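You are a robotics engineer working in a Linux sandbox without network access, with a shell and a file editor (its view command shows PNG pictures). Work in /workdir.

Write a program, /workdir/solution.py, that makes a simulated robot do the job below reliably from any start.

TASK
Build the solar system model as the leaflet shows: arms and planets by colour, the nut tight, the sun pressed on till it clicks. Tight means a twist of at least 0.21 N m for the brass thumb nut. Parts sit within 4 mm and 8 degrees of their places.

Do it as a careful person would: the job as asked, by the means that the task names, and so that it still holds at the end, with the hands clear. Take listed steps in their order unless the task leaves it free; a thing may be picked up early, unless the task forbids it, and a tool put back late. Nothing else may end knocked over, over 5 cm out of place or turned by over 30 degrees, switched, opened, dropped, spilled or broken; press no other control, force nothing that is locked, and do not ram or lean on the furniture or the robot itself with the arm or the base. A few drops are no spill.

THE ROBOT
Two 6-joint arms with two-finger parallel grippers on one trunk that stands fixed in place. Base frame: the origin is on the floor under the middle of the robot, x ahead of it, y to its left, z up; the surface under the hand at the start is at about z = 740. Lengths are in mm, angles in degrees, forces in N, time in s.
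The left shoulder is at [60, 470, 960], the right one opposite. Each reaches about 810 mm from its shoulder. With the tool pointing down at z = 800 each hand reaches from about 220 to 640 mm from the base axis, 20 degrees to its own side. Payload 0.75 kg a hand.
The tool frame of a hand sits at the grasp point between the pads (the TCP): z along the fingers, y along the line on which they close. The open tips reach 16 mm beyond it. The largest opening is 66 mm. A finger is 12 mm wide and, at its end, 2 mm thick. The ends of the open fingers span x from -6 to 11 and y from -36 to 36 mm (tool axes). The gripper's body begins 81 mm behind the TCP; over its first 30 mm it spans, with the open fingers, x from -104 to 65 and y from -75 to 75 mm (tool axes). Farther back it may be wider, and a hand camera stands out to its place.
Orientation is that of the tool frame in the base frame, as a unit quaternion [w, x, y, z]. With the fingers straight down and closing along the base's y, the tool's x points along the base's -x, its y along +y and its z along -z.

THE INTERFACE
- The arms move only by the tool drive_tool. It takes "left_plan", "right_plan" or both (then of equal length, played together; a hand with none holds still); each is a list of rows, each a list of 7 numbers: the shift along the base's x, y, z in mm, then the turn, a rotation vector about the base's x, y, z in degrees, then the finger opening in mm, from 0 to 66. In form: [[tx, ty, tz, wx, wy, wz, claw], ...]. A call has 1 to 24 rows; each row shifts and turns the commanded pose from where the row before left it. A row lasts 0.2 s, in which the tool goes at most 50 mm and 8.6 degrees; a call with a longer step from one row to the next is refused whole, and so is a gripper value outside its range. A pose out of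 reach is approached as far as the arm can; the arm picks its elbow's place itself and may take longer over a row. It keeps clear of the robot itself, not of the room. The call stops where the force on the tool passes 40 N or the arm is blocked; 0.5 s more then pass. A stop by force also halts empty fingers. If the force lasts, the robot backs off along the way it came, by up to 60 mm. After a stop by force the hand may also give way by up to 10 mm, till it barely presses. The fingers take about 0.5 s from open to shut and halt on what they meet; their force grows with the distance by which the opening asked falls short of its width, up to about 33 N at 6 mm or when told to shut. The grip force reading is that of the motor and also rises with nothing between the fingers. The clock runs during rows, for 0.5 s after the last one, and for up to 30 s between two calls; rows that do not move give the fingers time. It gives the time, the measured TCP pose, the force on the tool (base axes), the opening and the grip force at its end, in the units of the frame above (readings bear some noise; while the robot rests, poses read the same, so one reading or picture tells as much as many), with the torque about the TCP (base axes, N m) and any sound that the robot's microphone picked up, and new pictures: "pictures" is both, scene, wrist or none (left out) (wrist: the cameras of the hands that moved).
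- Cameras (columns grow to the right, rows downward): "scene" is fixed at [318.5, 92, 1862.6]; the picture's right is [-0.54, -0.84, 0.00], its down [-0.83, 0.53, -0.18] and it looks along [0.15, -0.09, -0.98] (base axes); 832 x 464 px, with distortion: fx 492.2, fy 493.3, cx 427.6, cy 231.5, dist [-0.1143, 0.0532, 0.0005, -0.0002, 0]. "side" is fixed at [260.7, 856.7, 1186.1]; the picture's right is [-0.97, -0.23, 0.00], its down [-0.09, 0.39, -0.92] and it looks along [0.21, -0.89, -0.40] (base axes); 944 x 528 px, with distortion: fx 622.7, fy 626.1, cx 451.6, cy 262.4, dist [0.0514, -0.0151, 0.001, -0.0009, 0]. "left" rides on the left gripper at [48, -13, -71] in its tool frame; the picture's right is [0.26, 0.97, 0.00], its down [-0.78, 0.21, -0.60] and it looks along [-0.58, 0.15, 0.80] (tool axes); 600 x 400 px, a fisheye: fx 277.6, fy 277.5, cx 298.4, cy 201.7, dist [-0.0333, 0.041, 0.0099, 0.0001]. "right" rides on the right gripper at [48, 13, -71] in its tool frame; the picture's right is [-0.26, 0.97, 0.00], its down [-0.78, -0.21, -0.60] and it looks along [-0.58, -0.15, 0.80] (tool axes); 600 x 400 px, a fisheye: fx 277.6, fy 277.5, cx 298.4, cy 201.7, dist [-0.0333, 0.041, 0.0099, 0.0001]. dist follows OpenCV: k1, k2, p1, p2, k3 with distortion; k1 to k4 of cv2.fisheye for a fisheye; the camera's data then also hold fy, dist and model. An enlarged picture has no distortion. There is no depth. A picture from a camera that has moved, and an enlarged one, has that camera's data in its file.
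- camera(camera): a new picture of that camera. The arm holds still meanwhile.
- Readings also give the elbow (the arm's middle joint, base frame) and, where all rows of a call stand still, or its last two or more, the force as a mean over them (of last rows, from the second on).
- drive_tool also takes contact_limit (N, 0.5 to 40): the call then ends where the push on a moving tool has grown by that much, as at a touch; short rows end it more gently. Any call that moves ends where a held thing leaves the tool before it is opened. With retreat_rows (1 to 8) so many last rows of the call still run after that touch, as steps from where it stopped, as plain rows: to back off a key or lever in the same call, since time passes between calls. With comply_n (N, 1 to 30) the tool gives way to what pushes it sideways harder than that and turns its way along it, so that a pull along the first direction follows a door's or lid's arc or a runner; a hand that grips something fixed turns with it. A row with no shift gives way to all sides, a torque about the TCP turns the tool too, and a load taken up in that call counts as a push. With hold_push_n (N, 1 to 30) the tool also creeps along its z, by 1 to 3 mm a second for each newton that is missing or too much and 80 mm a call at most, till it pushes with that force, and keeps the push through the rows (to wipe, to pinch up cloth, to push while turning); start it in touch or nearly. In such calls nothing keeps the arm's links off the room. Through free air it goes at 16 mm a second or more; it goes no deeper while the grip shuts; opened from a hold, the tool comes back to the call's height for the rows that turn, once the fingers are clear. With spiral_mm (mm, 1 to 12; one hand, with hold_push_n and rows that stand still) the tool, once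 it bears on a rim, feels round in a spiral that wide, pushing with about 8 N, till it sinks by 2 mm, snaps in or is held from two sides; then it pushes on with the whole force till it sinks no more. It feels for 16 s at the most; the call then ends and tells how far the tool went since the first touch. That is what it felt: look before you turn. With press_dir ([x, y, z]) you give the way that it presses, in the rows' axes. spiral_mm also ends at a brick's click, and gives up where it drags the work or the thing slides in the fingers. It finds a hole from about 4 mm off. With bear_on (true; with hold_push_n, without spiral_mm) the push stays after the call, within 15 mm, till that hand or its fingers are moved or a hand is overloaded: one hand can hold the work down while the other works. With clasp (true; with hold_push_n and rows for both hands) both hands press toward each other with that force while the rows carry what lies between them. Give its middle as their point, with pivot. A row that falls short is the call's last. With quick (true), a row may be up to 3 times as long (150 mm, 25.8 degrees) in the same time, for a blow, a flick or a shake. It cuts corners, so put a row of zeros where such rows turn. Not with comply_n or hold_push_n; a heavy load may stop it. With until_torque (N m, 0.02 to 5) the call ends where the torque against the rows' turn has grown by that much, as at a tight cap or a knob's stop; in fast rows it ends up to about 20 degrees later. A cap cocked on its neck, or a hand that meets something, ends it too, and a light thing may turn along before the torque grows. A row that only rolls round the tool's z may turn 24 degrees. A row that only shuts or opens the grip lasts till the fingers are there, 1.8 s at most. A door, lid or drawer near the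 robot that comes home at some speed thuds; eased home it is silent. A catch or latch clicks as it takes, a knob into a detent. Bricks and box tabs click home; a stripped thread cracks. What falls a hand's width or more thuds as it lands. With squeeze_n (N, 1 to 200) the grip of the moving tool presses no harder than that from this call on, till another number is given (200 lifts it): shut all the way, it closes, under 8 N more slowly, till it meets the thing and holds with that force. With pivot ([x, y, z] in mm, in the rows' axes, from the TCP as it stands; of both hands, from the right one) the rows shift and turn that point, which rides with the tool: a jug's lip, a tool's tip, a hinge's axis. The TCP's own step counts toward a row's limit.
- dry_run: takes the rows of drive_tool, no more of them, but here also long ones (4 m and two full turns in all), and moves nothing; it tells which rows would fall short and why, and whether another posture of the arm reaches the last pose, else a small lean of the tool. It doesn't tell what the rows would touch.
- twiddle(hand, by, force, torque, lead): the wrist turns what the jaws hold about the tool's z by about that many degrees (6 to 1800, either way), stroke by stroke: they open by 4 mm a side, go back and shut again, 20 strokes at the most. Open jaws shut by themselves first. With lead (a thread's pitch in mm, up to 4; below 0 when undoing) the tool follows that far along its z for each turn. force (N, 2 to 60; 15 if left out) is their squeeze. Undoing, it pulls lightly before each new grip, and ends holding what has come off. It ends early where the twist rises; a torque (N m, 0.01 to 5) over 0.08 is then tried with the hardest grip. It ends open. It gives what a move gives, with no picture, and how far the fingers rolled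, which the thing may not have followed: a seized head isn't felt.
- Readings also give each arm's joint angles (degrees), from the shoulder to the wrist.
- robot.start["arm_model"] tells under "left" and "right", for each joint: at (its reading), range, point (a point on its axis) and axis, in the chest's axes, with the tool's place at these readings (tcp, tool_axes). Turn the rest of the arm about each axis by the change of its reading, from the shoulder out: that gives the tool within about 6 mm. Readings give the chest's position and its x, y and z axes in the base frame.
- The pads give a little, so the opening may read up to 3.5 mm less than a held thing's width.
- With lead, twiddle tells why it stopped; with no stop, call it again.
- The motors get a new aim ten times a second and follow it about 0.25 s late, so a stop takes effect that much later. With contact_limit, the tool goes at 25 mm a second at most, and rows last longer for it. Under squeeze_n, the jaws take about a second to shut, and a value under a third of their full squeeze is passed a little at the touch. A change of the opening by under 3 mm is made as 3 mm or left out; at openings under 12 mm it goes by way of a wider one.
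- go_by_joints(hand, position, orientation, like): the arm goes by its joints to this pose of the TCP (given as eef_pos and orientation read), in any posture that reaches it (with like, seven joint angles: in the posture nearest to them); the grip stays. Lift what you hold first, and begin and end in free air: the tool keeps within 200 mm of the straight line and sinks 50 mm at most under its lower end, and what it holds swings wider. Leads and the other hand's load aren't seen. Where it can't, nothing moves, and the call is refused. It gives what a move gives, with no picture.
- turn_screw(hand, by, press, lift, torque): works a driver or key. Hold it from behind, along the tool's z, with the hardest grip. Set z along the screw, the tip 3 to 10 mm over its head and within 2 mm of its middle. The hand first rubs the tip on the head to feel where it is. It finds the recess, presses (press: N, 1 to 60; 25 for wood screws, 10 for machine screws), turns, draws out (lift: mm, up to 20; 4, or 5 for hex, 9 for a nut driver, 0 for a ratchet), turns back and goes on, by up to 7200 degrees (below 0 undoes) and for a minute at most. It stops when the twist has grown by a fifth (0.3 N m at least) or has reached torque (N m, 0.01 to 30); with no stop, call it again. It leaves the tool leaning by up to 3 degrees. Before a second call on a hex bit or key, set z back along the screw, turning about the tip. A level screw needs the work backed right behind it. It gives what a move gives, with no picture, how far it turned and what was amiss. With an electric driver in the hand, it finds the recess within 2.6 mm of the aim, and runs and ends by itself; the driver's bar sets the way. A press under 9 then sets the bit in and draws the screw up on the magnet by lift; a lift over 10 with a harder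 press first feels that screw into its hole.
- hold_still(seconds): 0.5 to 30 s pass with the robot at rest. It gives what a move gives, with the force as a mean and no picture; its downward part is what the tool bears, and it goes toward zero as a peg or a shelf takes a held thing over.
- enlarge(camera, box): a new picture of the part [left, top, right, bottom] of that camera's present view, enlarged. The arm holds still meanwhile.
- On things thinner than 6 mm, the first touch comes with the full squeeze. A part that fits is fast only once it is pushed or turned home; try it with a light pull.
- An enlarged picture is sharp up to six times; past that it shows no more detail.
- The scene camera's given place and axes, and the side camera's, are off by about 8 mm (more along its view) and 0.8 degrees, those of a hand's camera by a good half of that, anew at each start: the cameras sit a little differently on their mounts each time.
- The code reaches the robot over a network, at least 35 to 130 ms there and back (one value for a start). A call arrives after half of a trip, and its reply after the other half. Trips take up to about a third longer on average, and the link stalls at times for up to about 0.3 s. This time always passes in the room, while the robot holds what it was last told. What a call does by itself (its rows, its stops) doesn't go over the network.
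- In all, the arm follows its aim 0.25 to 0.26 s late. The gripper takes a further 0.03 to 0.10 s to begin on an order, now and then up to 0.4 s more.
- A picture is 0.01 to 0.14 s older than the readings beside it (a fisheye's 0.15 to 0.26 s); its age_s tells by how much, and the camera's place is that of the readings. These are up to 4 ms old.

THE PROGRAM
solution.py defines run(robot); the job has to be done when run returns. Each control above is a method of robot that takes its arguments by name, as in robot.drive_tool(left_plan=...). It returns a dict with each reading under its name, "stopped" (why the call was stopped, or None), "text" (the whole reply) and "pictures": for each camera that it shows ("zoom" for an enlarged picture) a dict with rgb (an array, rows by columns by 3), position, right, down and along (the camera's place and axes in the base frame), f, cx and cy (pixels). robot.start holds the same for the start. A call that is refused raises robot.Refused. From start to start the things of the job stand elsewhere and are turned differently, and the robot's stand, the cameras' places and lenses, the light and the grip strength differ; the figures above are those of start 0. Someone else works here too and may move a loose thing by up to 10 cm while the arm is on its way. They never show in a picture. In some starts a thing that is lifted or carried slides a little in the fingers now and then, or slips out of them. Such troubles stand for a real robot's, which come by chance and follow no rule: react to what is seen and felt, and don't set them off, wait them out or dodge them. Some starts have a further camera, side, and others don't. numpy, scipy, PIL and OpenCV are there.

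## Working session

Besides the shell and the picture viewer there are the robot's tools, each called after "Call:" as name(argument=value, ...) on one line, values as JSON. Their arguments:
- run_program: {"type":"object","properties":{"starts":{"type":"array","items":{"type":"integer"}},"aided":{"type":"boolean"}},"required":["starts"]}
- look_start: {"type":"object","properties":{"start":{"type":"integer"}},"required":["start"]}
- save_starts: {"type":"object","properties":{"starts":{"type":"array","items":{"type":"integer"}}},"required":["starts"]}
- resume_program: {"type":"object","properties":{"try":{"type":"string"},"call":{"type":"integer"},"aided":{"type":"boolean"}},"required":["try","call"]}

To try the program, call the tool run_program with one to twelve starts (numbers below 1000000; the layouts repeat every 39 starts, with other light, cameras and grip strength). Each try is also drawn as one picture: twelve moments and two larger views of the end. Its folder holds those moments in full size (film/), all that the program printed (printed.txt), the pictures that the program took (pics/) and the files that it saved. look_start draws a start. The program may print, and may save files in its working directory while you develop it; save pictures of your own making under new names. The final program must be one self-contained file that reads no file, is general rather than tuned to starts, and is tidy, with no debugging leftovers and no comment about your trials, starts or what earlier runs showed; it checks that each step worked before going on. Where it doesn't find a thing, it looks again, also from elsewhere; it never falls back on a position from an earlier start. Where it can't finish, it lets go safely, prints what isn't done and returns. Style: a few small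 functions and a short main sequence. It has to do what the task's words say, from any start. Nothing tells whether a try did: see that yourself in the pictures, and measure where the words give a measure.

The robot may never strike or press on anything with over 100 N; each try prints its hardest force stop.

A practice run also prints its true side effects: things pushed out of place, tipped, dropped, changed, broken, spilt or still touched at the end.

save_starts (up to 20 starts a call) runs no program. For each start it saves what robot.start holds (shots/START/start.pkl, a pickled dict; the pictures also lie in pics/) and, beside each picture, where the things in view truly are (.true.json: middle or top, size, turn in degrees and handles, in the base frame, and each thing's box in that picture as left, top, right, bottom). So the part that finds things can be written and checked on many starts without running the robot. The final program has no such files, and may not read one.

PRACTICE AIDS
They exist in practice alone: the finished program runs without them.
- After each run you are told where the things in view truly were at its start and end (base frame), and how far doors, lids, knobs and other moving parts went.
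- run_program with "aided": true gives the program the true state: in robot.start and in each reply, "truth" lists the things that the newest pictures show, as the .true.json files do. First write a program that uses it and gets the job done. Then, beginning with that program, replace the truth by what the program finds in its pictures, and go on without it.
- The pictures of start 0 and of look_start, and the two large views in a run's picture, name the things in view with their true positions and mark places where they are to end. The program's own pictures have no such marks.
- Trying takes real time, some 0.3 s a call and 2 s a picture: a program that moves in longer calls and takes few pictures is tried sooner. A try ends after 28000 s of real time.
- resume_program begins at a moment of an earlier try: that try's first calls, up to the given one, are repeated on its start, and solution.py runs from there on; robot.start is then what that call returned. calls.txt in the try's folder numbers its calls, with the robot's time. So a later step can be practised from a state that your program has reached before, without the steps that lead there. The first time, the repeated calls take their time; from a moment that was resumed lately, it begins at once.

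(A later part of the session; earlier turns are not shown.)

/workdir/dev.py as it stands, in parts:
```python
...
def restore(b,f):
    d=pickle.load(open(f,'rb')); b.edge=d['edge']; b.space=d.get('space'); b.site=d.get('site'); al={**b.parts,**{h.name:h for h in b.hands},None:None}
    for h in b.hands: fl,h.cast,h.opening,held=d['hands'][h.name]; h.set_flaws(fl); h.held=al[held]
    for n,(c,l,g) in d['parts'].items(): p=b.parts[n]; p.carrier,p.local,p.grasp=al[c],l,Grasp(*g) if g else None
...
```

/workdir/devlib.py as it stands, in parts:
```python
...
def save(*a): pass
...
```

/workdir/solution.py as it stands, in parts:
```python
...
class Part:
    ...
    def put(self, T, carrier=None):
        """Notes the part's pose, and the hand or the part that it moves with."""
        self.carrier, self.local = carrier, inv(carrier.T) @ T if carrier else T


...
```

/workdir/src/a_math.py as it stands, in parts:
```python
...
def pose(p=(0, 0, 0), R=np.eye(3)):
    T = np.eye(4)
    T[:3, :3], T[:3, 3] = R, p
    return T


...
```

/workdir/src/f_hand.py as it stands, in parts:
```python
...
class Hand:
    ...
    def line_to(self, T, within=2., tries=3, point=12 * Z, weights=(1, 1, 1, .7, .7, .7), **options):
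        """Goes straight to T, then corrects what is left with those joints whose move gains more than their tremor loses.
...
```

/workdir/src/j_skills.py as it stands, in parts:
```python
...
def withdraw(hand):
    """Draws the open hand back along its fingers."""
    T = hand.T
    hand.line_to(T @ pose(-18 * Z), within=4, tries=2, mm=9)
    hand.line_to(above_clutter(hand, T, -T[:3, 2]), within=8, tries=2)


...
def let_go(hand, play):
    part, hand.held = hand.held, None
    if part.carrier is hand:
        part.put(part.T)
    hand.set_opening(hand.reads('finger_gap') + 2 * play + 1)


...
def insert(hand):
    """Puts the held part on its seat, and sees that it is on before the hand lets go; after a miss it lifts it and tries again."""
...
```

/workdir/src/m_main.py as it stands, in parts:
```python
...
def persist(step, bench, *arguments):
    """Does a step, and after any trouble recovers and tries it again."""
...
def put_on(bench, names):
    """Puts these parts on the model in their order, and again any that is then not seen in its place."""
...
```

```bash
cd /workdir && cat src/k_site.py src/l_nut.py src/m_main.py; cat devlib.py show.py lg st sub.py
```

```text
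# ---------------------------------------------------------------- making room for the model
PIN_RADII = np.array([SOCKET_RING + length - 12 for _, _, length, _ in PLANETS.values()])
SWEEP = np.maximum(PIN_RADII + [radius for *_, radius in PLANETS.values()], 95)


def gap_to_site(points, start, middles, yaws):
    """For each site of the base, how far points lie outside the finished model there and outside the base's way to it."""
    offsets, ways = points[:, :2] - middles[:, None, :2], (start - middles)[:, None, :2]
    turns = np.degrees(np.arctan2(offsets[..., 1], offsets[..., 0])) - yaws[:, None]
    along = np.clip((offsets * ways).sum(-1) / ((ways ** 2).sum(-1) + 1), 0, 1)
    beside = np.linalg.norm(offsets - along[..., None] * ways, axis=-1) - 75
    return np.minimum(np.linalg.norm(offsets, axis=-1) - np.interp(turns, np.arange(0, 360, 45), SWEEP, period=360), beside)


def choose_site(bench):
    """A pose of the base on bare table at which the hands reach all its seats, and the loose parts that are in its way."""
    (places, space), start = bench.space, bench.base.T
    places = places[space > 92]
    middles, yaws = np.repeat(places, 24, 0), np.tile(np.arange(0, 360, 15), len(places))
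    turns = np.radians(yaws[:, None] + np.arange(0, 360, 45))
    pins = middles[:, None, :2] + PIN_RADII[:, None] * np.stack([np.cos(turns), np.sin(turns)], -1)

    def beyond(hand, points, reach):
        return np.maximum(np.linalg.norm(points[..., :2] - shoulder(hand)[:2], axis=-1) - reach, 0)

    costs = (beyond('right', middles, 550) / 18) ** 2 + (beyond('left', middles, 570) / 50) ** 2
    costs += ((beyond('right', pins, 600) / 70) ** 2 + np.maximum(bench.edge + 20 - pins[..., 0], 0) / 90).sum(1)
    costs += np.abs(wrap(yaws - bearing(start[:3, 0]))) / 200
    gaps = {part: gap_to_site(at(part.T, part.skin[:25]), start[:3, 3], middles, yaws).min(1) for part in bench.loose()}
    costs += sum((2 if part.kind == 'arm' else 1.2) * np.clip((40 - gap) / 20, 0, 1) for part, gap in gaps.items())
    best = costs.argmin()
    note('site', middles[best], yaws[best], costs[best], {part.name: int(gap[best]) for part, gap in gaps.items() if gap[best] < 50})
    return pose(middles[best], rot(yaws[best] * Z)), [part for part, gap in gaps.items() if gap[best] < 20]


def spare_holds(hand, part, choices):
    """The holds by which a hand can lay a part on bare table, away from the other parts and from the model's site."""
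    bench, site, (places, space) = hand.bench, hand.bench.site, hand.bench.space
    others = np.vstack([at(other.T, other.skin[:40]) for other in bench.loose() + bench.model() if other is not part])
    gaps = gap_to_site(places, bench.base.T[:3, 3], site[None, :3, 3], np.array([bearing(site[:3, 0])]))[0]
    gaps = np.min([space + 15, gaps - 15, cdist(places[:, :2], others[:, :2]).min(1) - 10], 0) - part.size
    reach = np.linalg.norm(places - shoulder(hand.name), axis=1)
    costs = np.exp((35 - gaps) / 15) + np.exp((reach - 650) / 40) + np.exp((bench.edge + 90 - places[:, 0]) / 30)
    spots = RANDOM.choice(np.argsort(costs)[:12], 150)
    R = Rotation.from_rotvec(RANDOM.uniform(0, 2 * np.pi, (150, 1)) * Z).as_matrix() @ RANDOM.choice([*part.rests, part.T[:3, :3]], 150)
    lowest = (R @ part.skin.T)[:, 2].min(1)
    lying = poses(places[spots] - R @ part.middle * [1, 1, 0] - lowest[:, None] * Z, R)
    return holds(hand, choices, lying, costs[spots], Room(bench.solids(part) + bench.walls()), (7,), lambda grasp: TABLE - 4)


def set_down(hand):
    """Lays the held part on a spare place of the table."""
    part = hand.held
    hold = spare_holds(hand, part, [present_hold(hand).grasp])[0]
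    if hold.T is None:
        raise Trouble(f'there is no place to lay the {part.name} down')
    tool = hold.T @ hold.grasp.G
    park(hand.other)
    travel(hand, above_clutter(hand, tool, Z))
    hand.line_to(pose(12 * Z) @ tool, within=4, tries=2, mm=25)
    hand.line_to(pose(-2 * Z) @ tool, tries=1, mm=4)
    let_go(hand, 7)
    withdraw(hand)


def clear_away(bench, part):
    """Moves a loose part out of the model's way."""
    if not part.carrier:
        views, choices = locate(bench, part), grasps(bench.hands[0], part)
        ways = [(a.cost + b.cost, a) for hand in bench.hands
                for a, b in zip(pick_holds(hand, part, choices), spare_holds(hand, part, choices))]
        cost, hold = min(ways, key=lambda way: way[0])
        if cost == np.inf:
            raise Trouble(f'no hand can take the {part.name} out of the way')
        pick(part, hold, views)
    set_down(part.carrier)
    locate(bench, part)


def drag_plan(bench):
    """The hand, the grasp at the post and the tool poses by which to take the base as far toward its site as one grip allows."""
    start, choices, ways = bench.base.T, grasps(bench.hands[0], bench.base), []
    step = gap_between(start, bench.site)
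    for hand in bench.hands:
        for share in (1, .6, .3, 0):
            stations = np.array([nudge(start, step * [k, k, 0, 0, 0, k * share]) for k in np.linspace(0, 1, 12)])
            tools = stations[None] @ np.array([grasp.G for grasp in choices])[:, None]
            q = hand.solve(np.concatenate([pose(70 * Z) @ tools[:, :1], tools], 1))
            costs = strain(q).max(1) + (angle(tools[:, 0, :3, 2], -Z) / 25) ** 2 + (1 - share) * abs(step[5]) / 25
            costs[np.abs(np.diff(q, axis=1)).max((1, 2)) > 45] = np.inf
            ways.append((costs.min(), hand, choices[costs.argmin()], tools[costs.argmin()]))
    cost, *way = min(ways, key=lambda way: way[0])
    if cost == np.inf:
        raise Trouble('no hand reaches the base')
    return way


def drag_base(bench):
    """Slides the base to its site by its post, with most of its weight taken off the table; as near as it will go."""
    base, site = bench.base, bench.site
    for _ in range(4):
        step = gap_between(base.T, site)
        note('drag', step)
        if norm(step[:2]) < 20 and abs(step[5]) < 12:
            return
        hand, grasp, tools = drag_plan(bench)
        hand.opening = 30
        park(hand.other)
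        travel(hand, pose(70 * Z) @ tools[0])
        hand.line_to(pose(60 * Z) @ tools[0])
        hand.line_to(tools[0], mm=15)
        take(hand, base, grasp)
        hand.lean(5 * Z)
        shift = pose(hand.T[:3, 3] - tools[0][:3, 3])
        hand.along([shift @ tool for tool in tools[1:]], mm=15)
        note('dragged', gap_between(base.T, site))
        hand.push(2, 1)
        let_go(hand, 11)
        base.put(upright(base.T))
        hand.line_to(pose(75 * Z) @ hand.T, within=8, tries=2, mm=15)
        locate_base(bench)
    bench.site = base.T


# ---------------------------------------------------------------- the nut and the sun
TIGHT = .35  # N m at the wrist: the twist asked for, and enough more for the friction of the joint and of the nut's face


def new_grip(hand, level):
    """Opens the fingers, turns them back as far as they go and grips the nut again with the tool at this level."""
    middle = np.r_[hand.T[:2, 3], level]
    hand.set_opening(46)
    hand.line_to(pose(middle + 9 * Z, hand.T[:3, :3]), within=3, tries=1)
    hand.roll(-150 - hand.side * hand.joints()[5], 23)
    hand.line_to(pose(middle, axes(-Z, hand.T[:3, 0])), within=2, tries=3, mm=8)
    hand.set_opening(0)
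    note('grip', hand.T[:3, 3] - hand.bench.parts['nut'].goal[:3, 3], hand.reads('finger_gap'))
    if not 24 < hand.reads('finger_gap') < 33:
        raise Trouble('the fingers have lost the nut')


def pull_tight(hand):
    """Turns the nut by small steps, pressing down so that the base stays. Returns whether it got tight within this grip."""
    firm = 0
    while hand.side * hand.joints()[5] < 160:
        hand.roll(4, 1.5, rest=3, hold_push_n=16 + firm)
        note('twist', hand.twist(), hand.T[:3, 3] - hand.bench.parts['nut'].goal[:3, 3], hand.reads('contact_force')[2])
        if hand.twist() > TIGHT - .004 * firm:
            return True
        firm += int(hand.twist() > .15)
        if firm > 12:
            raise Trouble('the base turns with the nut')
    return False


def tighten(bench):
    """Runs the nut down its thread, stroke by stroke, pulls it tight and sees that it is down on the disc."""
    nut = bench.parts['nut']
    hand, level = reach_down(bench, nut, 9 * Z, 10 * Z, 46, 0), nut.goal[2, 3] + 18
    for _ in range(14):
        new_grip(hand, level)
        snug = hand.roll(285, 6, until_torque=.1, hold_push_n=10)['stopped']
        note('stroke', hand.joints()[5], hand.twist(), hand.T[:3, 3] - nut.goal[:3, 3], hand.reads('finger_gap'))
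        if snug and pull_tight(hand) and hand.T[2, 3] > level - 17:
            hand.roll(-1, 1)
            hand.set_opening(46)
            withdraw(hand)
            if seen_rise(bench, nut) < 2.5:
                return
            break
    raise Trouble('the nut does not get tight')


def seen_rise(bench, part):
    """How high over its seat a part of the model is seen to stand."""
    locate_base(bench)
    part.put(part.T)
    locate(bench, part)
    rise = part.rise(part.goal)
    note('seen rise', part.name, rise, gap_between(part.goal, part.T))
    part.put(part.goal, part.on)
    return rise


def click_sun(bench):
    """Presses the sun until it clicks, or is seen to be down all the way."""
    sun = bench.parts['sun']
    clicked = press(bench, sun, (8, 14, 20, 26, 30))
    if seen_rise(bench, sun) > 1.5 + 2 * clicked:
        raise Trouble('the sun does not click home')


# ---------------------------------------------------------------- the job
ORDER = ['mars', 'earth', 'venus', 'mercury', 'neptune', 'uranus', 'saturn', 'jupiter']  # as in the leaflet


def back_off(hand):
    """Gets a hand up and out of whatever it was doing."""
    if hand.held is hand.bench.base:
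        let_go(hand, 11)
    if hand.held:
        hand.line_to(above_clutter(hand, hand.T, Z), within=8, tries=2, mm=12)
    elif hand.T[2, 3] < CLUTTER + 100 or hand.other.held:
        hand.set_opening(max(hand.opening, hand.reads('finger_gap') + 14 * (hand.opening == 0)))
        withdraw(hand)


def recover(bench, afresh):
    """Gets the hands clear and makes out where the base is; to begin afresh, a held part is laid down."""
    for hand in sorted(bench.hands, key=lambda hand: bool(hand.held)):
        back_off(hand)
    if bench.site is not None:
        locate_base(bench)
    for hand in bench.hands:
        if hand.held and afresh:
            set_down(hand)


def persist(step, bench, *arguments):
    """Does a step, and after any trouble recovers and tries it again."""
    bench.snags = []
    for attempt in range(10):
        try:
            if attempt:
                recover(bench, attempt % 3 == 0)
            return step(bench, *arguments)
        except Trouble as trouble:
            note('TROUBLE', trouble)
            reason = trouble
    raise Hopeless(reason)


def survey(bench):
    """Calibrates both hands on the base, which must not move meanwhile, and picks out all parts from above."""
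    base_from_above(bench)
    before = bench.base.T
    for hand in bench.hands:
        calibrate(hand)
        park(hand)
    views = base_from_above(bench)
    if norm(gap_between(before, bench.base.T)) > 3:
        raise Trouble('the base was moved during the calibration')
    bench.space = free_space(views[0], bench.edge)
    pick_out(bench, [part for part in bench.parts.values() if part.on], views)
    save(bench, 'survey')


def make_room(bench):
    """Looks closely at all parts, chooses where to build the model and clears that place."""
    for part in sorted(bench.loose(), key=lambda part: part.centre[1]):
        persist(locate, bench, part)
    save(bench, 'located')
    bench.site, in_the_way = choose_site(bench)
    for part in in_the_way:
        persist(clear_away, bench, part)


def put_on(bench, names):
    """Puts these parts on the model in their order, and again any that is then not seen in its place."""
    parts = [bench.parts[name] for name in names]
    for last in (False, True):
        for part in parts:
            if not part.seated:
                if part.kind == 'arm':
                    persist(drag_base, bench)
                persist(install, bench, part)
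                save(bench, part.name)
        if not last and len(parts) > 2:
            persist(look_over, bench, parts)


def clear_hands(bench):
    recover(bench, True) if any(hand.held or hand.T[2, 3] < CLUTTER + 50 for hand in bench.hands) else None
    for hand in bench.hands:
        park(hand)


def build(bench):
    persist(survey, bench)
    make_room(bench)
    put_on(bench, [name + ' arm' for name in ORDER])
    put_on(bench, ['clamp disc', 'nut'])
    persist(tighten, bench)
    put_on(bench, ['sun'])
    persist(click_sun, bench)
    put_on(bench, ORDER + ['ring'])
import glob,pickle,sys,time
for _f in sorted(glob.glob('/workdir/src/[a-y]_*.py')): exec(compile(open(_f).read(),_f,'exec'))
from mont import mont
np.set_printoptions(precision=2,suppress=True,linewidth=200)
def draw(view,items,img=None,scale=1):
    img=np.clip(view.rgb[...,::-1],0,255).astype(np.uint8).copy() if img is None else img
    if scale!=1: img=cv2.resize(img,None,fx=scale,fy=scale,interpolation=cv2.INTER_CUBIC)
    for solids,T,col in items:
        P,uv,n,a,b=outline(view,solids,T,spacing=5/scale)[:5]
        for p in (uv+.5)*scale-.5: cv2.circle(img,(int(round(p[0])),int(round(p[1]))),0 if scale<2 else 1,col,-1)
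    return img
def load(f): return pickle.load(open(f,'rb'))
def tpose(st,h):
    q=st[h+'_orientation']; return pose(st[h+'_eef_pos'],Rotation.from_quat([*q[1:],q[0]]).as_matrix())
def getview(run,n):
    d=load(f'/workdir/runs/{run}/v{n:03d}.pkl'); v=View.__new__(View); v.__dict__=d
    v.rgb=cv2.imdecode(d['rgb'],1)[...,::-1].astype(np.float32); v.cells=colour_cell(v.rgb*np.exp(-np.insert(v.cast,1,0)).astype(np.float32))
    hs=[]
    for s in d['hiders']:
        o=(Hull if s['kind']=='hull' else Solid).__new__(Hull if s['kind']=='hull' else Solid); o.__dict__=s; hs.append(o)
    v.hiders=hs; return v
def label(im,t): cv2.putText(im,str(t),(5,28),0,1,(0,255,0),2); return im
def note(*a): print(*a)
def save(*a): pass
def keep(*a): pass
def brief(x): return f"({x.hand.name} c{x.cost:.1f} p{x.grasp.point.round()} w{x.grasp.width} lean{int(angle((x.T @ x.grasp.G)[:3, 2], -Z))} o{x.opening})"
def offline(run,tag):
    class R: pass
    r=R(); d=load(f'/workdir/runs/{run}/state_{tag}.pkl'); r.start={'time':0,**{h+k:v for h in SIDE for k,v in (('_eef_pos',Z),('_orientation',[1,0,0,0]))}}; b=Bench(r)
    b.edge=d['edge']; b.space=d.get('space'); b.site=d.get('site'); al={**b.parts,**{h.name:h for h in b.hands},None:None}
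    for h,q in zip(b.hands,d['q']):
        fl,h.cast,h.opening,held=d['hands'][h.name]; h.set_flaws(fl); h.held=al[held]; T=forward(h.name,q)
        r.start.update({h.name+'_joint angles':np.insert(q,2,0),h.name+'_eef_pos':T[:3,3],h.name+'_orientation':np.roll(Rotation.from_matrix(T[:3,:3]).as_quat(),1),h.name+'_finger_gap':h.opening})
    for n,(c,l,g) in d['parts'].items(): p=b.parts[n]; p.carrier,p.local,p.grasp=al[c],l,Grasp(*g) if g else None
    return b
from devlib import *
run=sys.argv[1]; cols=int(sys.argv[2]); w=int(sys.argv[3]); over='-o' in sys.argv; ims=[]; P=make_parts() if over else {}
ns=[]
for a in sys.argv[4:]:
    if a[0]!='-': ns+=list(range(int(a.split('-')[0]),int(a.split('-')[-1])+1))
for n in ns:
    v=getview(run,n); items=[]
    if over:
        try: parts=load(f'/workdir/runs/{run}/v{n+1:03d}.pkl')['parts'] if '-n' in sys.argv else v.parts
        except Exception: parts=v.parts
        items=[(P[k].solids,T,(0,255,0)) for k,T in parts.items()]
    im=draw(v,items,scale=1); s=max(im.shape[:2]); im=cv2.copyMakeBorder(im,0,s-im.shape[0],0,s-im.shape[1],0); ims.append(label(im,f'{n}{v.hand[0]}'))
mont(ims,'tmp/m.png',cols,w)
#!/bin/bash
# lg [run] [grep -v pattern]
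cd /workdir; d=$(ls -d runs/* | tail -1); [ -n "$1" ] && d=$(ls -d runs/*$1* | tail -1); echo $d
grep -Ev "\] pic |None stops so far|^ +[~^]+$|^    |in run$|in experiment$${2:+|$2}" $d/log.txt | sed -E 's/^\[[0-9]+ c([0-9]+) t([0-9]+)\]/\2/; s/ +/ /g; s/\[ /[/g; s/-0\. /0 /g; s/([0-9])\. /\1 /g; s/array//g; s/File "solution.py", //' | cut -c1-${W:-230} | tail -${N:-200}
#!/usr/bin/env python3
import sys,glob,re
d=sorted(glob.glob(f'/workdir/runs/*{sys.argv[1] if len(sys.argv)>1 else ""}*'))[-1]
calls=[l.split() for l in open(d+'/calls.txt') if l[0].isdigit()]
L=open(d+'/log.txt').read().split('\n'); last=max(int(m.group(1)) for l in L if (m:=re.match(r'\[\d+ c(\d+)',l)))
out=[]
import pickle
sys.path.insert(0,'/workdir')
for l in L:
    m=re.match(r'\[\d+ c(\d+) t(\d+)\] STATE (\S+)',l)
    if m:
        t=pickle.load(open(f'{d}/state_{m.group(3)}.pkl','rb'))['time']
        out.append(f"{m.group(3)}:{min(calls[::-1],key=lambda c:abs(float(c[1])-t))[0]}")
print(d.split('/')[-1],' '.join(out))
def sub(p,*pairs):
    p='/workdir/'+p if '.' in p else __import__('glob').glob(f'/workdir/src/{p}*')[0]
    s=open(p).read()
    for a,b in zip(pairs[::2],pairs[1::2]):
        assert s.count(a)==1,(p,a,s.count(a))
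        s=s.replace(a,b)
    open(p,'w').write(s)
def fn(p,name,new):
    """replace (or with new='' delete) a top-level or method def"""
    import re
    p='/workdir/'+p if '.' in p else __import__('glob').glob(f'/workdir/src/{p}*')[0]
    L=open(p).read().split('\n'); i=[k for k,l in enumerate(L) if re.match(r'\s*(def|class) '+name+r'\b',l)]
    assert len(i)==1,(p,name,i); i=i[0]; ind=len(L[i])-len(L[i].lstrip()); j=i+1
    while j<len(L) and (not L[j].strip() or len(L[j])-len(L[j].lstrip())>ind): j+=1
    if new:
        while not L[j-1].strip(): j-=1
    L[i:j]=new.strip('\n').split('\n') if new else []
    open(p,'w').write('\n'.join(L).rstrip('\n')+'\n')
```

```bash
cd /workdir && cat > x6.py <<'EOF'
def experiment(b):
    restore(b,'../026_start0/state_nut_on.pkl'); L,R=b.hands
    for n in ('jupiter arm','mars arm'): b.parts[n].local=b.parts[n].carrier=None
    b.site=b.base.T
    p=b.parts['nut']; h=R; goal=p.goal
    h.line_to(pose(14*Z)@h.T); insert(h); let_go(h,6); withdraw(h); p.put(p.goal,p.on); save(b,'nut')
    persist(tighten,b); save(b,'tight')
    put_on(b,['sun'])
    persist(click_sun,b); save(b,'clicked')
EOF
./mk x6.py && ls runs | tail -5
```

```text
027_start0
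028_start0
029_start0
030_start0
031_start0
```

Call:
resume_program(try="026_start0", call=546)

```text
start 0: the program ran to its end; ended at 1502 s after 245 calls; force stops 1, the hardest at 40 N; side effects: solar jupiter arm on the floor; picture: runs/032_start0/film.png
truly, at the start (base frame, mm): solar system base middle [408.0, -4.0, 794.0], turned -12.0 degrees; mercury arm middle [385.0, 331.0, 757.0], turned 60.0 degrees; venus arm middle [600.0, 331.0, 757.0], turned 154.0 degrees; earth arm middle [323.0, 190.0, 757.0], turned 147.0 degrees; mars arm middle [507.0, 186.0, 771.0], turned -91.0 degrees; jupiter arm middle [489.0, 384.0, 758.0], turned -72.0 degrees; saturn arm middle [338.0, 341.0, 757.0], turned 114.0 degrees; uranus arm middle [584.0, 209.0, 771.0], turned -91.0 degrees; neptune arm middle [475.0, 147.0, 757.0], turned 147.0 degrees; mercury ball middle [470.0, -395.0, 767.0], turned 96.0 degrees; venus ball middle [526.0, -388.0, 770.0], turned -40.0 degrees; earth ball middle [578.0, -396.0, 771.0], turned 106.0 degrees; mars ball middle [449.0, -193.0, 758.0], turned 93.0 degrees; jupiter ball middle [375.0, -414.0, 781.0], turned 78.0 degrees; saturn ball middle [526.0, -305.0, 777.0], turned 160.0 degrees; uranus ball middle [440.0, -449.0, 774.0], turned -6.0 degrees
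truly, at the end (base frame, mm): solar system base middle [327.0, 10.0, 794.0], turned 159.0 degrees; mercury arm middle [378.0, 12.0, 784.0], turned 2.0 degrees; venus arm middle [367.0, 52.0, 783.0], turned 46.0 degrees; earth arm middle [325.0, 75.0, 783.0], turned 91.0 degrees; mars arm middle [505.0, 184.0, 771.0], turned -91.0 degrees; saturn arm middle [266.0, -53.0, 782.0], turned -134.0 degrees; uranus arm middle [329.0, -85.0, 781.0], turned -89.0 degrees; neptune arm middle [401.0, -62.0, 780.0], turned -44.0 degrees; mercury ball middle [470.0, -395.0, 767.0], turned 96.0 degrees; venus ball middle [526.0, -388.0, 770.0], turned -40.0 degrees; earth ball middle [578.0, -396.0, 771.0], turned 106.0 degrees; mars ball middle [449.0, -193.0, 758.0], turned 93.0 degrees; jupiter ball middle [375.0, -414.0, 781.0], turned 78.0 degrees; saturn ball middle [526.0, -305.0, 777.0], turned 160.0 degrees; uranus ball middle [440.0, -449.0, 774.0], turned -6.0 degrees; neptune ball middle [549.0, -244.0, 763.0], turned 153.0 degrees
HOPELESS a place is out of the right hand's reach
```

```bash
cd /workdir; W=170 N=120 ./lg 032
```

```text
runs/032_start0
1058 support 0.64 [-0.2 0 -0.1 0 0.2 -0.1]
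1058 measure 0.39 [-1.6 -0.8 -5.3 0.7 -1.4 -32.9]
1066 hover 1.58 [-0.8 0.2 -1.7]
1067 entry [-0.5 0.2 -5.2]
1070 pushed [-0.1 0.6 11.7]
1070 support 0.73 [0.3 0 -0.4 0 0 0 ]
1070 measure 0.45 [0.2 -0.1 0.2 -0.1 -0.4 0 ]
1076 STATE nut
1092 close in [0.1 -1.6 1.8 -0.2 0.3 0 ]
1104 grip [3.4 1.7 20.2] 28.00
1107 REPLY drive_tool stopped in row 6 (right hand): the torque grew by the amount asked; the commanded pose is now the measured one stopped in row 6 (right hand): the to
1107 stroke -119.30 -0.07 [14.1 -1.9 18 ] 22.40
1109 twist 0.28 [14.5 -2.1 17.7] 22.20
1111 twist 0.30 [14.9 -3 17.7] 20.50
1113 twist 0.29 [14.7 -3.8 17.8] 17.90
1114 twist 0.37 [15.1 -3.1 17.5] 19.80
1126 locate base 0.64 [0.2 2 0 0 0 -1.3]
1139 locate nut 2 0.11 [356.5 -1.1 824.1] 1 3.12
1144 locate nut 3 0.12 [356.2 -0.8 825.4] 1 4.44
1152 locate nut 4 0.08 [356.1 -1 823.5] 8 2.61
1159 picked out nut 0.02 0.08 [524.6 -299.7 780.4] 48
1173 locate nut 2 0.17 [521.4 -308.3 774.8] 39 10.73
1181 locate nut 3 0.13 [522 -308 774.5] 36 0.74
1190 locate nut 4 0.15 [521.9 -308.6 776.2] 32 1.57
1198 picked out nut 0.03 0.09 [711.7 -238.3 755.1] 72
1210 locate nut 2 0.16 [690.4 -236.6 759.7] 27 21.86
1214 locate nut 3 0.24 [684.2 -241.5 758 ] 21 8.06
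1222 locate nut 4 0.16 [684.6 -239.8 756.2] 20 2.47
1254 picked out nut 0.06 0.28 [660.9 -220.9 766.9] 16
1264 locate nut 2 0.16 [685.3 -242.9 767.5] 40 32.89
1271 locate nut 3 0.25 [679.9 -240.8 763.1] 14 7.30
1276 locate nut 4 0.22 [684.7 -239.1 751.8] 34 12.32
1276 seen rise nut inf [329 -243.2 -67.5 -33.8 15.5 68.3]
1276 TROUBLE the nut does not get tight
1286 locate base 0.61 [0 0 0 0 0 0.1]
1302 close in [-1 -0.8 0.8 -0.4 0.3 0 ]
1313 grip [-0.6 -0.1 18.4] 28.00
1324 stroke 134.40 0.05 [-0.5 0.8 8.4] 25.20
1334 grip [-1.4 -0.5 15 ] 27.40
1349 REPLY drive_tool stopped in row 19 (right hand): the torque grew by the amount asked; the commanded pose is now the measured one stopped in row 19 (right hand): the 
1349 stroke 97.30 -0.15 [-0.6 0.6 -2.6] 22.60
1351 twist 0.09 [-0.3 0.9 -2.7] 20.10
1352 twist 0.12 [-0.3 1.1 -2.7] 18.50
1354 twist 0.18 [-0.3 1 -2.8] 19.60
1356 twist 0.17 [-0.3 1.1 -2.6] 18.90
1358 twist 0.15 [-0.2 1.3 -2.7] 21.90
1360 twist 0.11 [-0.3 1.6 -2.6] 20.50
1361 twist 0.10 [-0.1 2.1 -2.9] 20.70
1363 twist 0.09 [-0.1 2.2 -2.9] 18.70
1365 twist 0.13 [0.1 2.4 -2.9] 20.50
1367 twist 0.09 [0.2 2.4 -2.9] 20.30
1369 twist 0.13 [0.3 2.5 -2.9] 19.80
1370 twist 0.15 [0.1 2.5 -2.8] 20.40
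1372 twist 0.13 [0.3 2.5 -2.8] 20.90
1374 twist 0.17 [0.3 2.5 -2.8] 20.40
1376 twist 0.11 [0.3 2.4 -2.8] 22.10
1378 twist 0.20 [0.5 2.5 -2.7] 21.50
1389 grip [3.4 2.7 17.9] 28.00
1404 stroke 134.20 -0.02 [1.1 19.1 14.4] 25.80
1414 grip [4.3 15.7 14.1] 27.20
1418 REPLY drive_tool stopped in row 7 (right hand): the torque grew by the amount asked; the commanded pose is now the measured one stopped in row 7 (right hand): the to
1418 stroke -113.80 -0.08 [7.6 19.1 6.8] 24.80
1420 twist 0.13 [9.8 18.5 -1.3] 14.80
1422 twist 0.27 [10 18.1 -2.5] 21.80
1424 twist 0.30 [10 17.9 -2.4] 18.90
1426 twist 0.27 [9.7 17.6 -2.8] 20.80
1427 twist 0.27 [9.4 17.3 -2.9] 21.50
1428 REPLY drive_tool stopped in row 3 (right hand): the force on the tool passed its limit at 40 N (the readings are from after the stop); the commanded pose is now the 
1428 twist -0.05 [9.3 16.6 -2.8] 1.70
1430 twist 0.32 [9.5 16.8 -2.9] 22.50
1432 twist 0.29 [9.6 17.8 -2.8] 21.00
1434 twist 0.38 [9.5 18.2 -2.7] 23.00
1443 grip [9.7 17.7 14 ] 27.60
1446 REPLY drive_tool stopped in row 7 (right hand): the held thing left the tool; the commanded pose is now the measured one stopped in row 7 (right hand): the held thin
1446 stroke -121.50 -0.01 [34.4 12.6 2 ] 0.00
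1448 twist -0.03 [39 16.8 -3.1] 17.10
1449 twist 0.01 [40.1 18.2 -3 ] 17.60
1451 twist 0.03 [40.5 18.5 -2.9] 17.70
1453 twist 0.03 [41.1 18.4 -3 ] 18.40
1455 twist 0.10 [42.3 18.4 -2.9] 15.80
1457 twist 0.06 [43.8 17.8 -3.1] 18.30
1458 twist 0.11 [44.8 17.5 -2.7] 18.80
1460 twist 0.12 [45.3 17 -3.2] 18.90
1462 twist 0.01 [52.4 11.5 -16.8] 15.40
1464 twist 0.04 [55.8 10.3 -21.4] 13.90
1466 twist -0.11 [61 8.6 -29.1] 16.20
1468 twist -0.11 [63.4 7.7 -32.9] 16.60
1469 twist -0.05 [65.9 7.8 -36.7] 16.90
1471 twist 0.12 [67.1 8.3 -38.8] 17.50
1473 twist -0.02 [67.5 8.6 -38.8] 19.30
1475 twist -0.04 [67.8 8.8 -38.5] 16.70
1477 twist -0.04 [68.2 9 -38.6] 18.20
1478 twist 0.12 [68.6 9 -38.5] 17.90
1480 twist 0.72 [68.5 9 -38.4] 18.80
1492 grip [69 9.3 15.2] 0.00
1492 TROUBLE the fingers have lost the nut
1493 TROUBLE a place is out of the right hand's reach
1494 TROUBLE a place is out of the right hand's reach
1496 TROUBLE a place is out of the right hand's reach
1497 TROUBLE a place is out of the right hand's reach
1498 TROUBLE a place is out of the right hand's reach
1499 TROUBLE a place is out of the right hand's reach
1500 TROUBLE a place is out of the right hand's reach
1502 TROUBLE a place is out of the right hand's reach
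1502 HOPELESS a place is out of the right hand's reach
1502 cpu 20.79 rss 387
```

View /workdir/runs/032_start0/film.png

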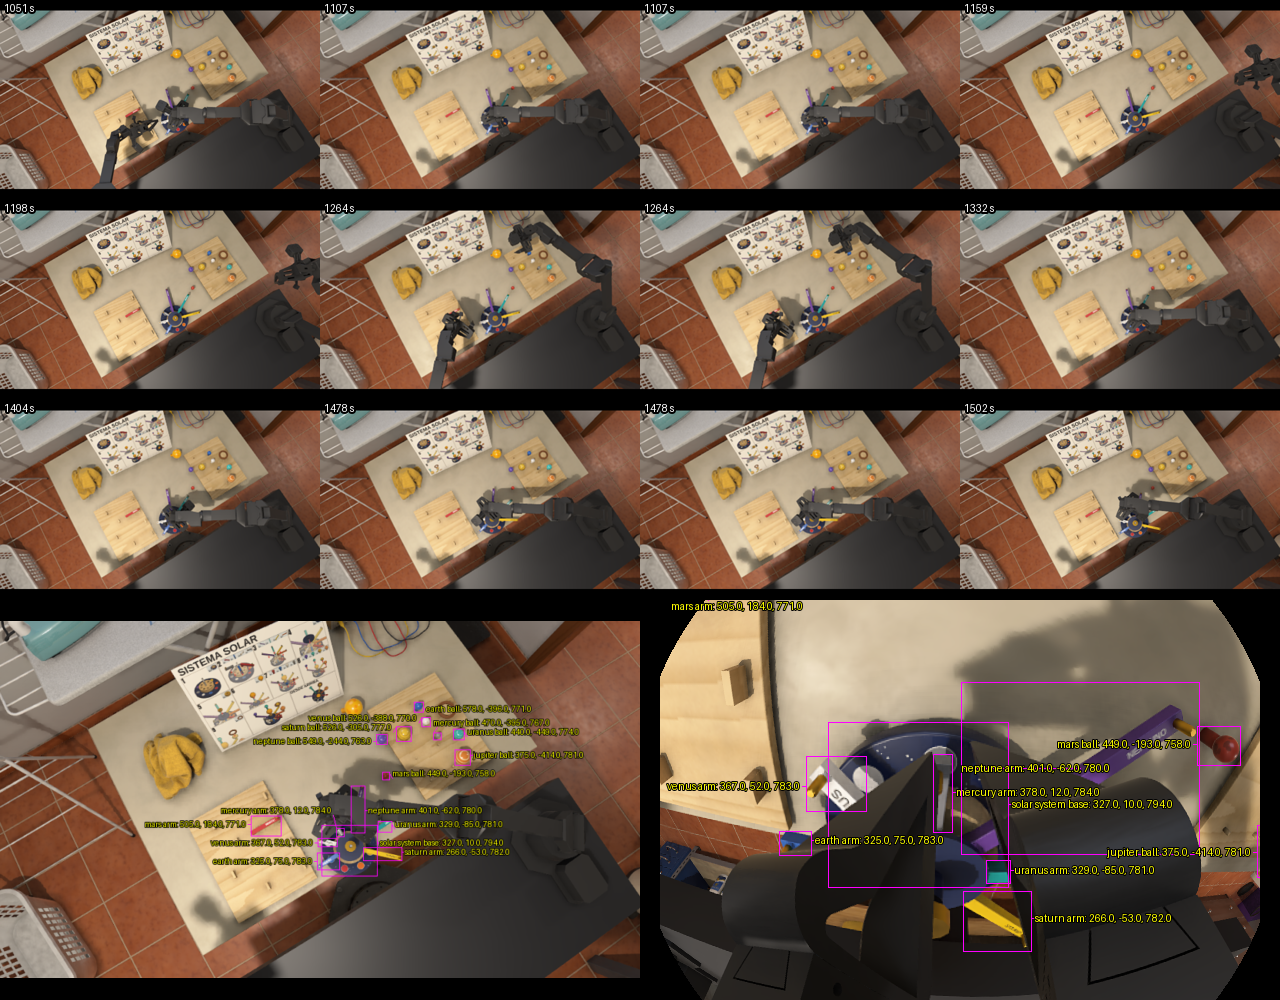

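```bash
cd /workdir && grep -n "stroke\|grip\|twist" runs/03[01]*/log.txt | cut -c1-170 | sed 's/ \+/ /g' | head -50; cat x7.py; sed -n 570,590p runs/032_start0/calls.txt | cut -c1-200
```

```text
runs/030_start0/log.txt:26:[133 c50 t1135] grip [ 1.5 1.4 29.8] 28.20
runs/030_start0/log.txt:27:[179 c54 t1156] stroke 150.80 0.09
runs/030_start0/log.txt:28:[186 c57 t1162] grip [ 1.6 1.8 29. ] 28.00
runs/030_start0/log.txt:29:[235 c61 t1185] stroke 149.70 0.11
runs/030_start0/log.txt:30:[241 c64 t1191] grip [ 0.5 1.8 29.3] 28.20
runs/030_start0/log.txt:31:[290 c68 t1212] stroke 150.60 0.06
runs/030_start0/log.txt:32:[297 c71 t1219] grip [-0.4 1.8 28.3] 28.00
runs/030_start0/log.txt:33:[349 c75 t1241] stroke 150.10 0.06
runs/030_start0/log.txt:34:[355 c78 t1247] grip [-0.1 2.9 28.6] 28.00
runs/030_start0/log.txt:35:[407 c82 t1269] stroke 150.90 0.07
runs/030_start0/log.txt:36:[414 c85 t1275] grip [ 1.3 1.8 29.3] 28.00
runs/030_start0/log.txt:37:[469 c89 t1297] stroke 149.80 0.06
runs/030_start0/log.txt:38:[478 c92 t1303] grip [ 1.1 1.2 30.6] 7.20
runs/030_start0/log.txt:67:[519 c119 t1342] grip [-0.2 -4.7 4.8] 26.00
runs/030_start0/log.txt:72:[577 c123 t1361] stroke 147.70 0.08
runs/030_start0/log.txt:76:[584 c126 t1367] grip [-4.7 -0.6 4.8] 26.40
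runs/030_start0/log.txt:78:[612 c127 t1375] stroke -64.00 -0.12
runs/030_start0/log.txt:82:[619 c130 t1380] grip [-8.4 -3. 8.3] 27.20
runs/030_start0/log.txt:108:[712 c155 t1406] twists [ 0. 0.3 9.7 6.6 9.1 9.4 13.4 21.8 19.4 23.8 24.3 21.4 16.9 20.9 28.9 22. 27.6 25.1 27.1 31.5 35.9] 25 [-7.4 -2
def experiment(b):
    L,R=b.hands; h=R
    h.swing([h.solve(pose([500,-100,980],facing(0,55,180)))],rest=3) if 0 else None
    T=pose([560,-60,900],axes([.8,.1,-.55],-Z)@rot(180*Z)); T=pose([520,-60,930],axes([.9,.2,-.25],Z)); note(h.solve(T)); h.swing([h.solve(T)],rest=3)
    r=b.call('camera',camera='right'); cv2.imwrite('leaf.png',r['pictures']['right']['rgb'][...,::-1])
    for i,(x,y) in enumerate([(x,y) for y in (40,130) for x in (150,250,350)]):
        v=b.call('enlarge',camera='right',box=[x,y,x+110,y+110]); cv2.imwrite(f'leaf{i}.png',v['pictures']['zoom']['rgb'][...,::-1])
570 1086.6 s drive_tool
571 1087.6 s drive_tool
572 1088.6 s drive_tool
573 1089.9 s drive_tool
574 1091.5 s drive_tool
575 1092.5 s drive_tool
576 1093.5 s drive_tool
577 1094.6 s drive_tool
578 1095.8 s drive_tool
579 1096.8 s drive_tool
580 1098.8 s drive_tool
581 1100.2 s drive_tool
582 1101.3 s drive_tool
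583 1102.2 s drive_tool
584 1104.2 s drive_tool
585 1107.2 s drive_tool
586 1109.0 s drive_tool
587 1110.8 s drive_tool
588 1112.6 s drive_tool
589 1114.4 s drive_tool
590 1115.6 s drive_tool
```

```bash
cd /workdir && grep -n -i "twiddle" runs/*/log.txt | cut -c1-420 | sed 's/ \+/ /g' | head -20; grep -n -i "twiddle" -r tmp/src_old1 x*.py runs/02[6-9]*/solution.py 2>/dev/null | cut -c1-250 | head; for r in 027 028 029; do W=150 N=400 ./lg $r | grep -i "grip\|stroke\|twist\|twid\|TROUBLE" | head -24; done
```

```text
runs/025_start0/log.txt:56:[392 c88 t1099] REPLY twiddle the force on the tool changed by as much as was asked; the commanded pose is now the measured one stopped: the force on the tool changed by as much as was asked; the commanded pose is now the measured one | fingers rolled: 60.0 | strokes: 1
runs/025_start0/log.txt:61:[398 c90 t1104] REPLY twiddle the jaws are shut, and hold nothing fingers rolled: 0.0 | strokes: 0 | stopped: the jaws are shut, and hold nothing
runs/025_start0/log.txt:65:[401 c92 t1107] REPLY twiddle the jaws are shut, and hold nothing fingers rolled: 0.0 | strokes: 0 | stopped: the jaws are shut, and hold nothing
runs/025_start0/log.txt:69:[404 c94 t1110] REPLY twiddle the jaws are shut, and hold nothing fingers rolled: 0.0 | strokes: 0 | stopped: the jaws are shut, and hold nothing
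runs/025_start0/log.txt:73:[407 c96 t1113] REPLY twiddle the jaws are shut, and hold nothing fingers rolled: 0.0 | strokes: 0 | stopped: the jaws are shut, and hold nothing
runs/025_start0/log.txt:77:[410 c98 t1115] REPLY twiddle the jaws are shut, and hold nothing fingers rolled: 0.0 | strokes: 0 | stopped: the jaws are shut, and hold nothing
runs/025_start0/log.txt:81:[413 c100 t1118] REPLY twiddle the jaws are shut, and hold nothing fingers rolled: 0.0 | strokes: 0 | stopped: the jaws are shut, and hold nothing
<run_path>.Trouble: the base is not to be seen
```

```bash
cd /workdir && for r in 025 026 027 028 029; do W=200 N=400 ./lg $r | grep -A40 -i "STATE nut\|twiddle" | head -22 | cut -c1-220; echo; done; grep -n -B12 -A6 "twiddle" runs/025_start0/*.py | head -60; ls runs/025_start0 | grep -v "^v" 
```

```text
1038 STATE nut_picked
1038 ONWARD (right c0.6 p[0 0 5.] w29.4 lean0 o39.4)
1055 STATE nut_hover
1055 measure 0.77 [-0.6 0.6 -0.9 0.1 0 0.1] 0.46 [-0.2 0.3 0.3 -0.3 -0.2 0 ]
1063 entry [-4.3 1.3 -30.3 -0.8 -0.4 0 ]
1067 pushed [-4 1.5 -30.2 -0.7 -0.5 0 ] [356.6 -10.7 855.8] [0.5 -2.3 5.2] [1.7 -0.8 -0.1] 28.00
1067 measure 0.81 [0.2 -0.2 -0.5 0.1 0.1 0.1] 0.07 [-0.7 -1.3 -0.2 2.6 10.9 0.2]
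1067 STATE nut_on
1099 REPLY twiddle the force on the tool changed by as much as was asked; the commanded pose is now the measured one stopped: the force on the tool changed by as much as was asked; the commanded pose 
1099 tw [0.9 -0.5 -58.5] [351.6 -8.2 886.5] [-0.2 0.4 -2.2] [2.2 -0.8 -0.2] 66.00
1099 nut at 0.07 [-0.5 -0.8 36.6 0.9 0.3 0 ]
1099 STATE tw1
1104 REPLY twiddle the jaws are shut, and hold nothing fingers rolled: 0.0 | strokes: 0 | stopped: the jaws are shut, and hold nothing
1104 tw [0.9 -0.4 -58.9] [351.6 -8.3 886.9] [0.5 1.2 -0.7] [1.4 -0.4 -0.3] 0.00
1104 nut at 0.06 [-0.4 -0.5 36 0.1 0.4 0 ]
1107 REPLY twiddle the jaws are shut, and hold nothing fingers rolled: 0.0 | strokes: 0 | stopped: the jaws are shut, and hold nothing
1107 tw [1.1 -0.5 -59.2] [351.4 -8.2 887.2] [-0.3 1.8 -0.7] [1.3 -0.2 0.4] 0.00
1107 nut at 0.06 [-0.5 -0.7 36.4 0.6 0.3 0 ]
1110 REPLY twiddle the jaws are shut, and hold nothing fingers rolled: 0.0 | strokes: 0 | stopped: the jaws are shut, and hold nothing
1110 tw [1.1 -0.4 -59.4] [351.4 -8.3 887.4] [0.8 1.8 -0.8] [1.2 -0.2 -0.3] 0.00
1110 nut at 0.07 [-0.5 -0.7 36.8 1.3 0.4 0 ]
1113 REPLY twiddle the jaws are shut, and hold nothing fingers rolled: 0.0 | strokes: 0 | stopped: the jaws are shut, and hold nothing

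1024 STATE nut_picked
1024 ONWARD (right c0.6 p[0 0 9.] w29.4 lean0 o39.4)
1043 STATE nut_hover
1043 measure 0.71 [-0.8 0 -0.4 0 0.1 0.2] 0.40 [-0.4 -0.3 0.8 0 0 0 ]
1049 hover [1 1.6 -2.5 -0.5 0.5 0 ]
1051 entry [1.1 0.4 3.4 -0.9 0.7 0 ]
1053 pushed [0.3 0.4 11.7 -1.1 0.9 0 ] [356.3 -3.4 852.8] [1.8 2.7 3.7] [-22 19 2.] 28.60 23.40
1053 measure 0.72 [0.4 0.1 -0.4 0.1 0 0.1] 0.44 [0.2 0 -0.1 -0.2 -0.1 0 ]
1053 STATE nut_on
1056 turned 126.60 7.64 [355.6 -5.3 836.3] [-3.8 -6.4 -0.4] [-19 37 -5.] 28.40 150.10
1060 REPLY drive_tool stopped in row 12 (right hand): the arm was blocked (hand on something outside); the commanded pose is now the measured one stops so far: 1 | stopped in row 12 (right hand): the 
1060 back [368.9 -15 833.6] [-2.3 6.9 1.3] [-5 -68 77.] 42.20 -60.00
1063 REPLY drive_tool stopped in row 5 (right hand): the arm was blocked (hand on the other arm); the commanded pose is now the measured one stops so far: 2 | stopped in row 5 (right hand): the arm wa
1063 turned 208.40 6.51 [346 -0.3 835.1] [7.3 9.8 0.7] [-27 10 6.] 0.00 -19.40
1067 back [336.3 4.7 839.3] [-7.5 -13.1 1 ] [19 1 0.] 41.60 -175.00
1073 turned 325.30 -24.03 [341.1 3 804.6] [8.3 12.8 5.8] [-9 13 -1.] 0.00 149.30
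1078 back [335.8 1.6 800.5] [-2.7 -3.2 2.8] [-28 -10 2.] 42.40 -149.50
1083 turned 299.70 -54.69 [334.9 2.9 773.9] [4.5 8.4 6.7] [-68 60 58.] 0.00 144.50
1088 back [360.3 -10.5 774.9] [9.9 9 7.5] [5 1 -8.] 41.60 -149.80
1093 turned 300.80 -72.71 [323.6 5.5 755.9] [0.8 10.3 10.3] [-24 24 6.] 0.00 148.80
1098 back [381.5 -29.7 757.8] [13.2 1.7 9.9] [0 8 -23.] 40.80 -148.50




1818-    resume(b); L,R=b.hands
1819-    for n in ('jupiter arm','mars arm'): b.parts[n].local=b.parts[n].carrier=None
1820-    p=b.parts['clamp disc']
1821-    if p.carrier is not p.on: persist(b,install,p); save(b,'disc')
1822-    p=b.parts['nut']
1823-    if not p.carrier: views=locate(b,p); pick(p,plan(b,p),views); save(b,'nut picked')
1824-    hold=onward(p.carrier); h=hold.hand; bring(hold); save(b,'nut hover')
1825-    goal=measure(h)@p.seat
1826-    h.line_to(tool_for(p,goal,p.stroke+2.5),within=.9,tries=5,point=at(p.local,p.foot),weights=(1,1,.35,.3,.3,.3))
1827-    h.along([pose((p.stroke-6-height(p,goal))*Z)@h.T],mm=2); note('entry',gap_between(p.T,tool_for(p,goal,0)@p.local))
1828-    h.push(3,3); note('pushed',gap_between(p.T,tool_for(p,goal,0)@p.local),*state(h)); measure(h); save(b,'nut on')
1829-    for k in range(7):
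1830:        r=b.call('twiddle',hand=h.name,by=720 if k<2 else 1800,lead=1.5,force=15); h.held=None; p.put(p.T)
1831-        note('tw',gap_between(h.T@inv(p.grasp.G),goal)[:3],*state(h))
1832-        v=h.other.picture(h.T[:3,3],45); best=None
1833-        for dz in range(0,40,2):
1834-            T,_,s=refine([v],p,pose(dz*Z)@goal,spread([1,1,1.5],1),b.solids(p),2.)
1835-            if best is None or s>best[0]: best=(s,T)
1836-        note('nut at',best[0],gap_between(goal,best[1]))
calls.txt
film
film.png
log.txt
pics
printed.txt
solution.py
state_clamp_disc_picked.pkl
state_disc.pkl
state_nut_hover.pkl
state_nut_on.pkl
state_nut_picked.pkl
state_tw1.pkl
swings.pkl
```

```bash
cd /workdir && grep "\] pic" runs/032_start0/log.txt | head -12; ./py show.py 032_start0 4 400 4-11 -o -n
```

```text
[18 c4 t1058] pic 0 right
[20 c5 t1058] pic 1 left
[49 c15 t1070] pic 2 right
[51 c16 t1070] pic 3 left
[128 c50 t1126] pic 4 right
[132 c52 t1129] pic 5 right
[143 c55 t1139] pic 6 right
[149 c57 t1144] pic 7 right
[156 c60 t1152] pic 8 right
[170 c70 t1159] pic 9 scene
[170 c70 t1159] picked out nut 0.02 0.08 [ 524.6 -299.7  780.4] 48
[176 c72 t1165] pic 10 right
```

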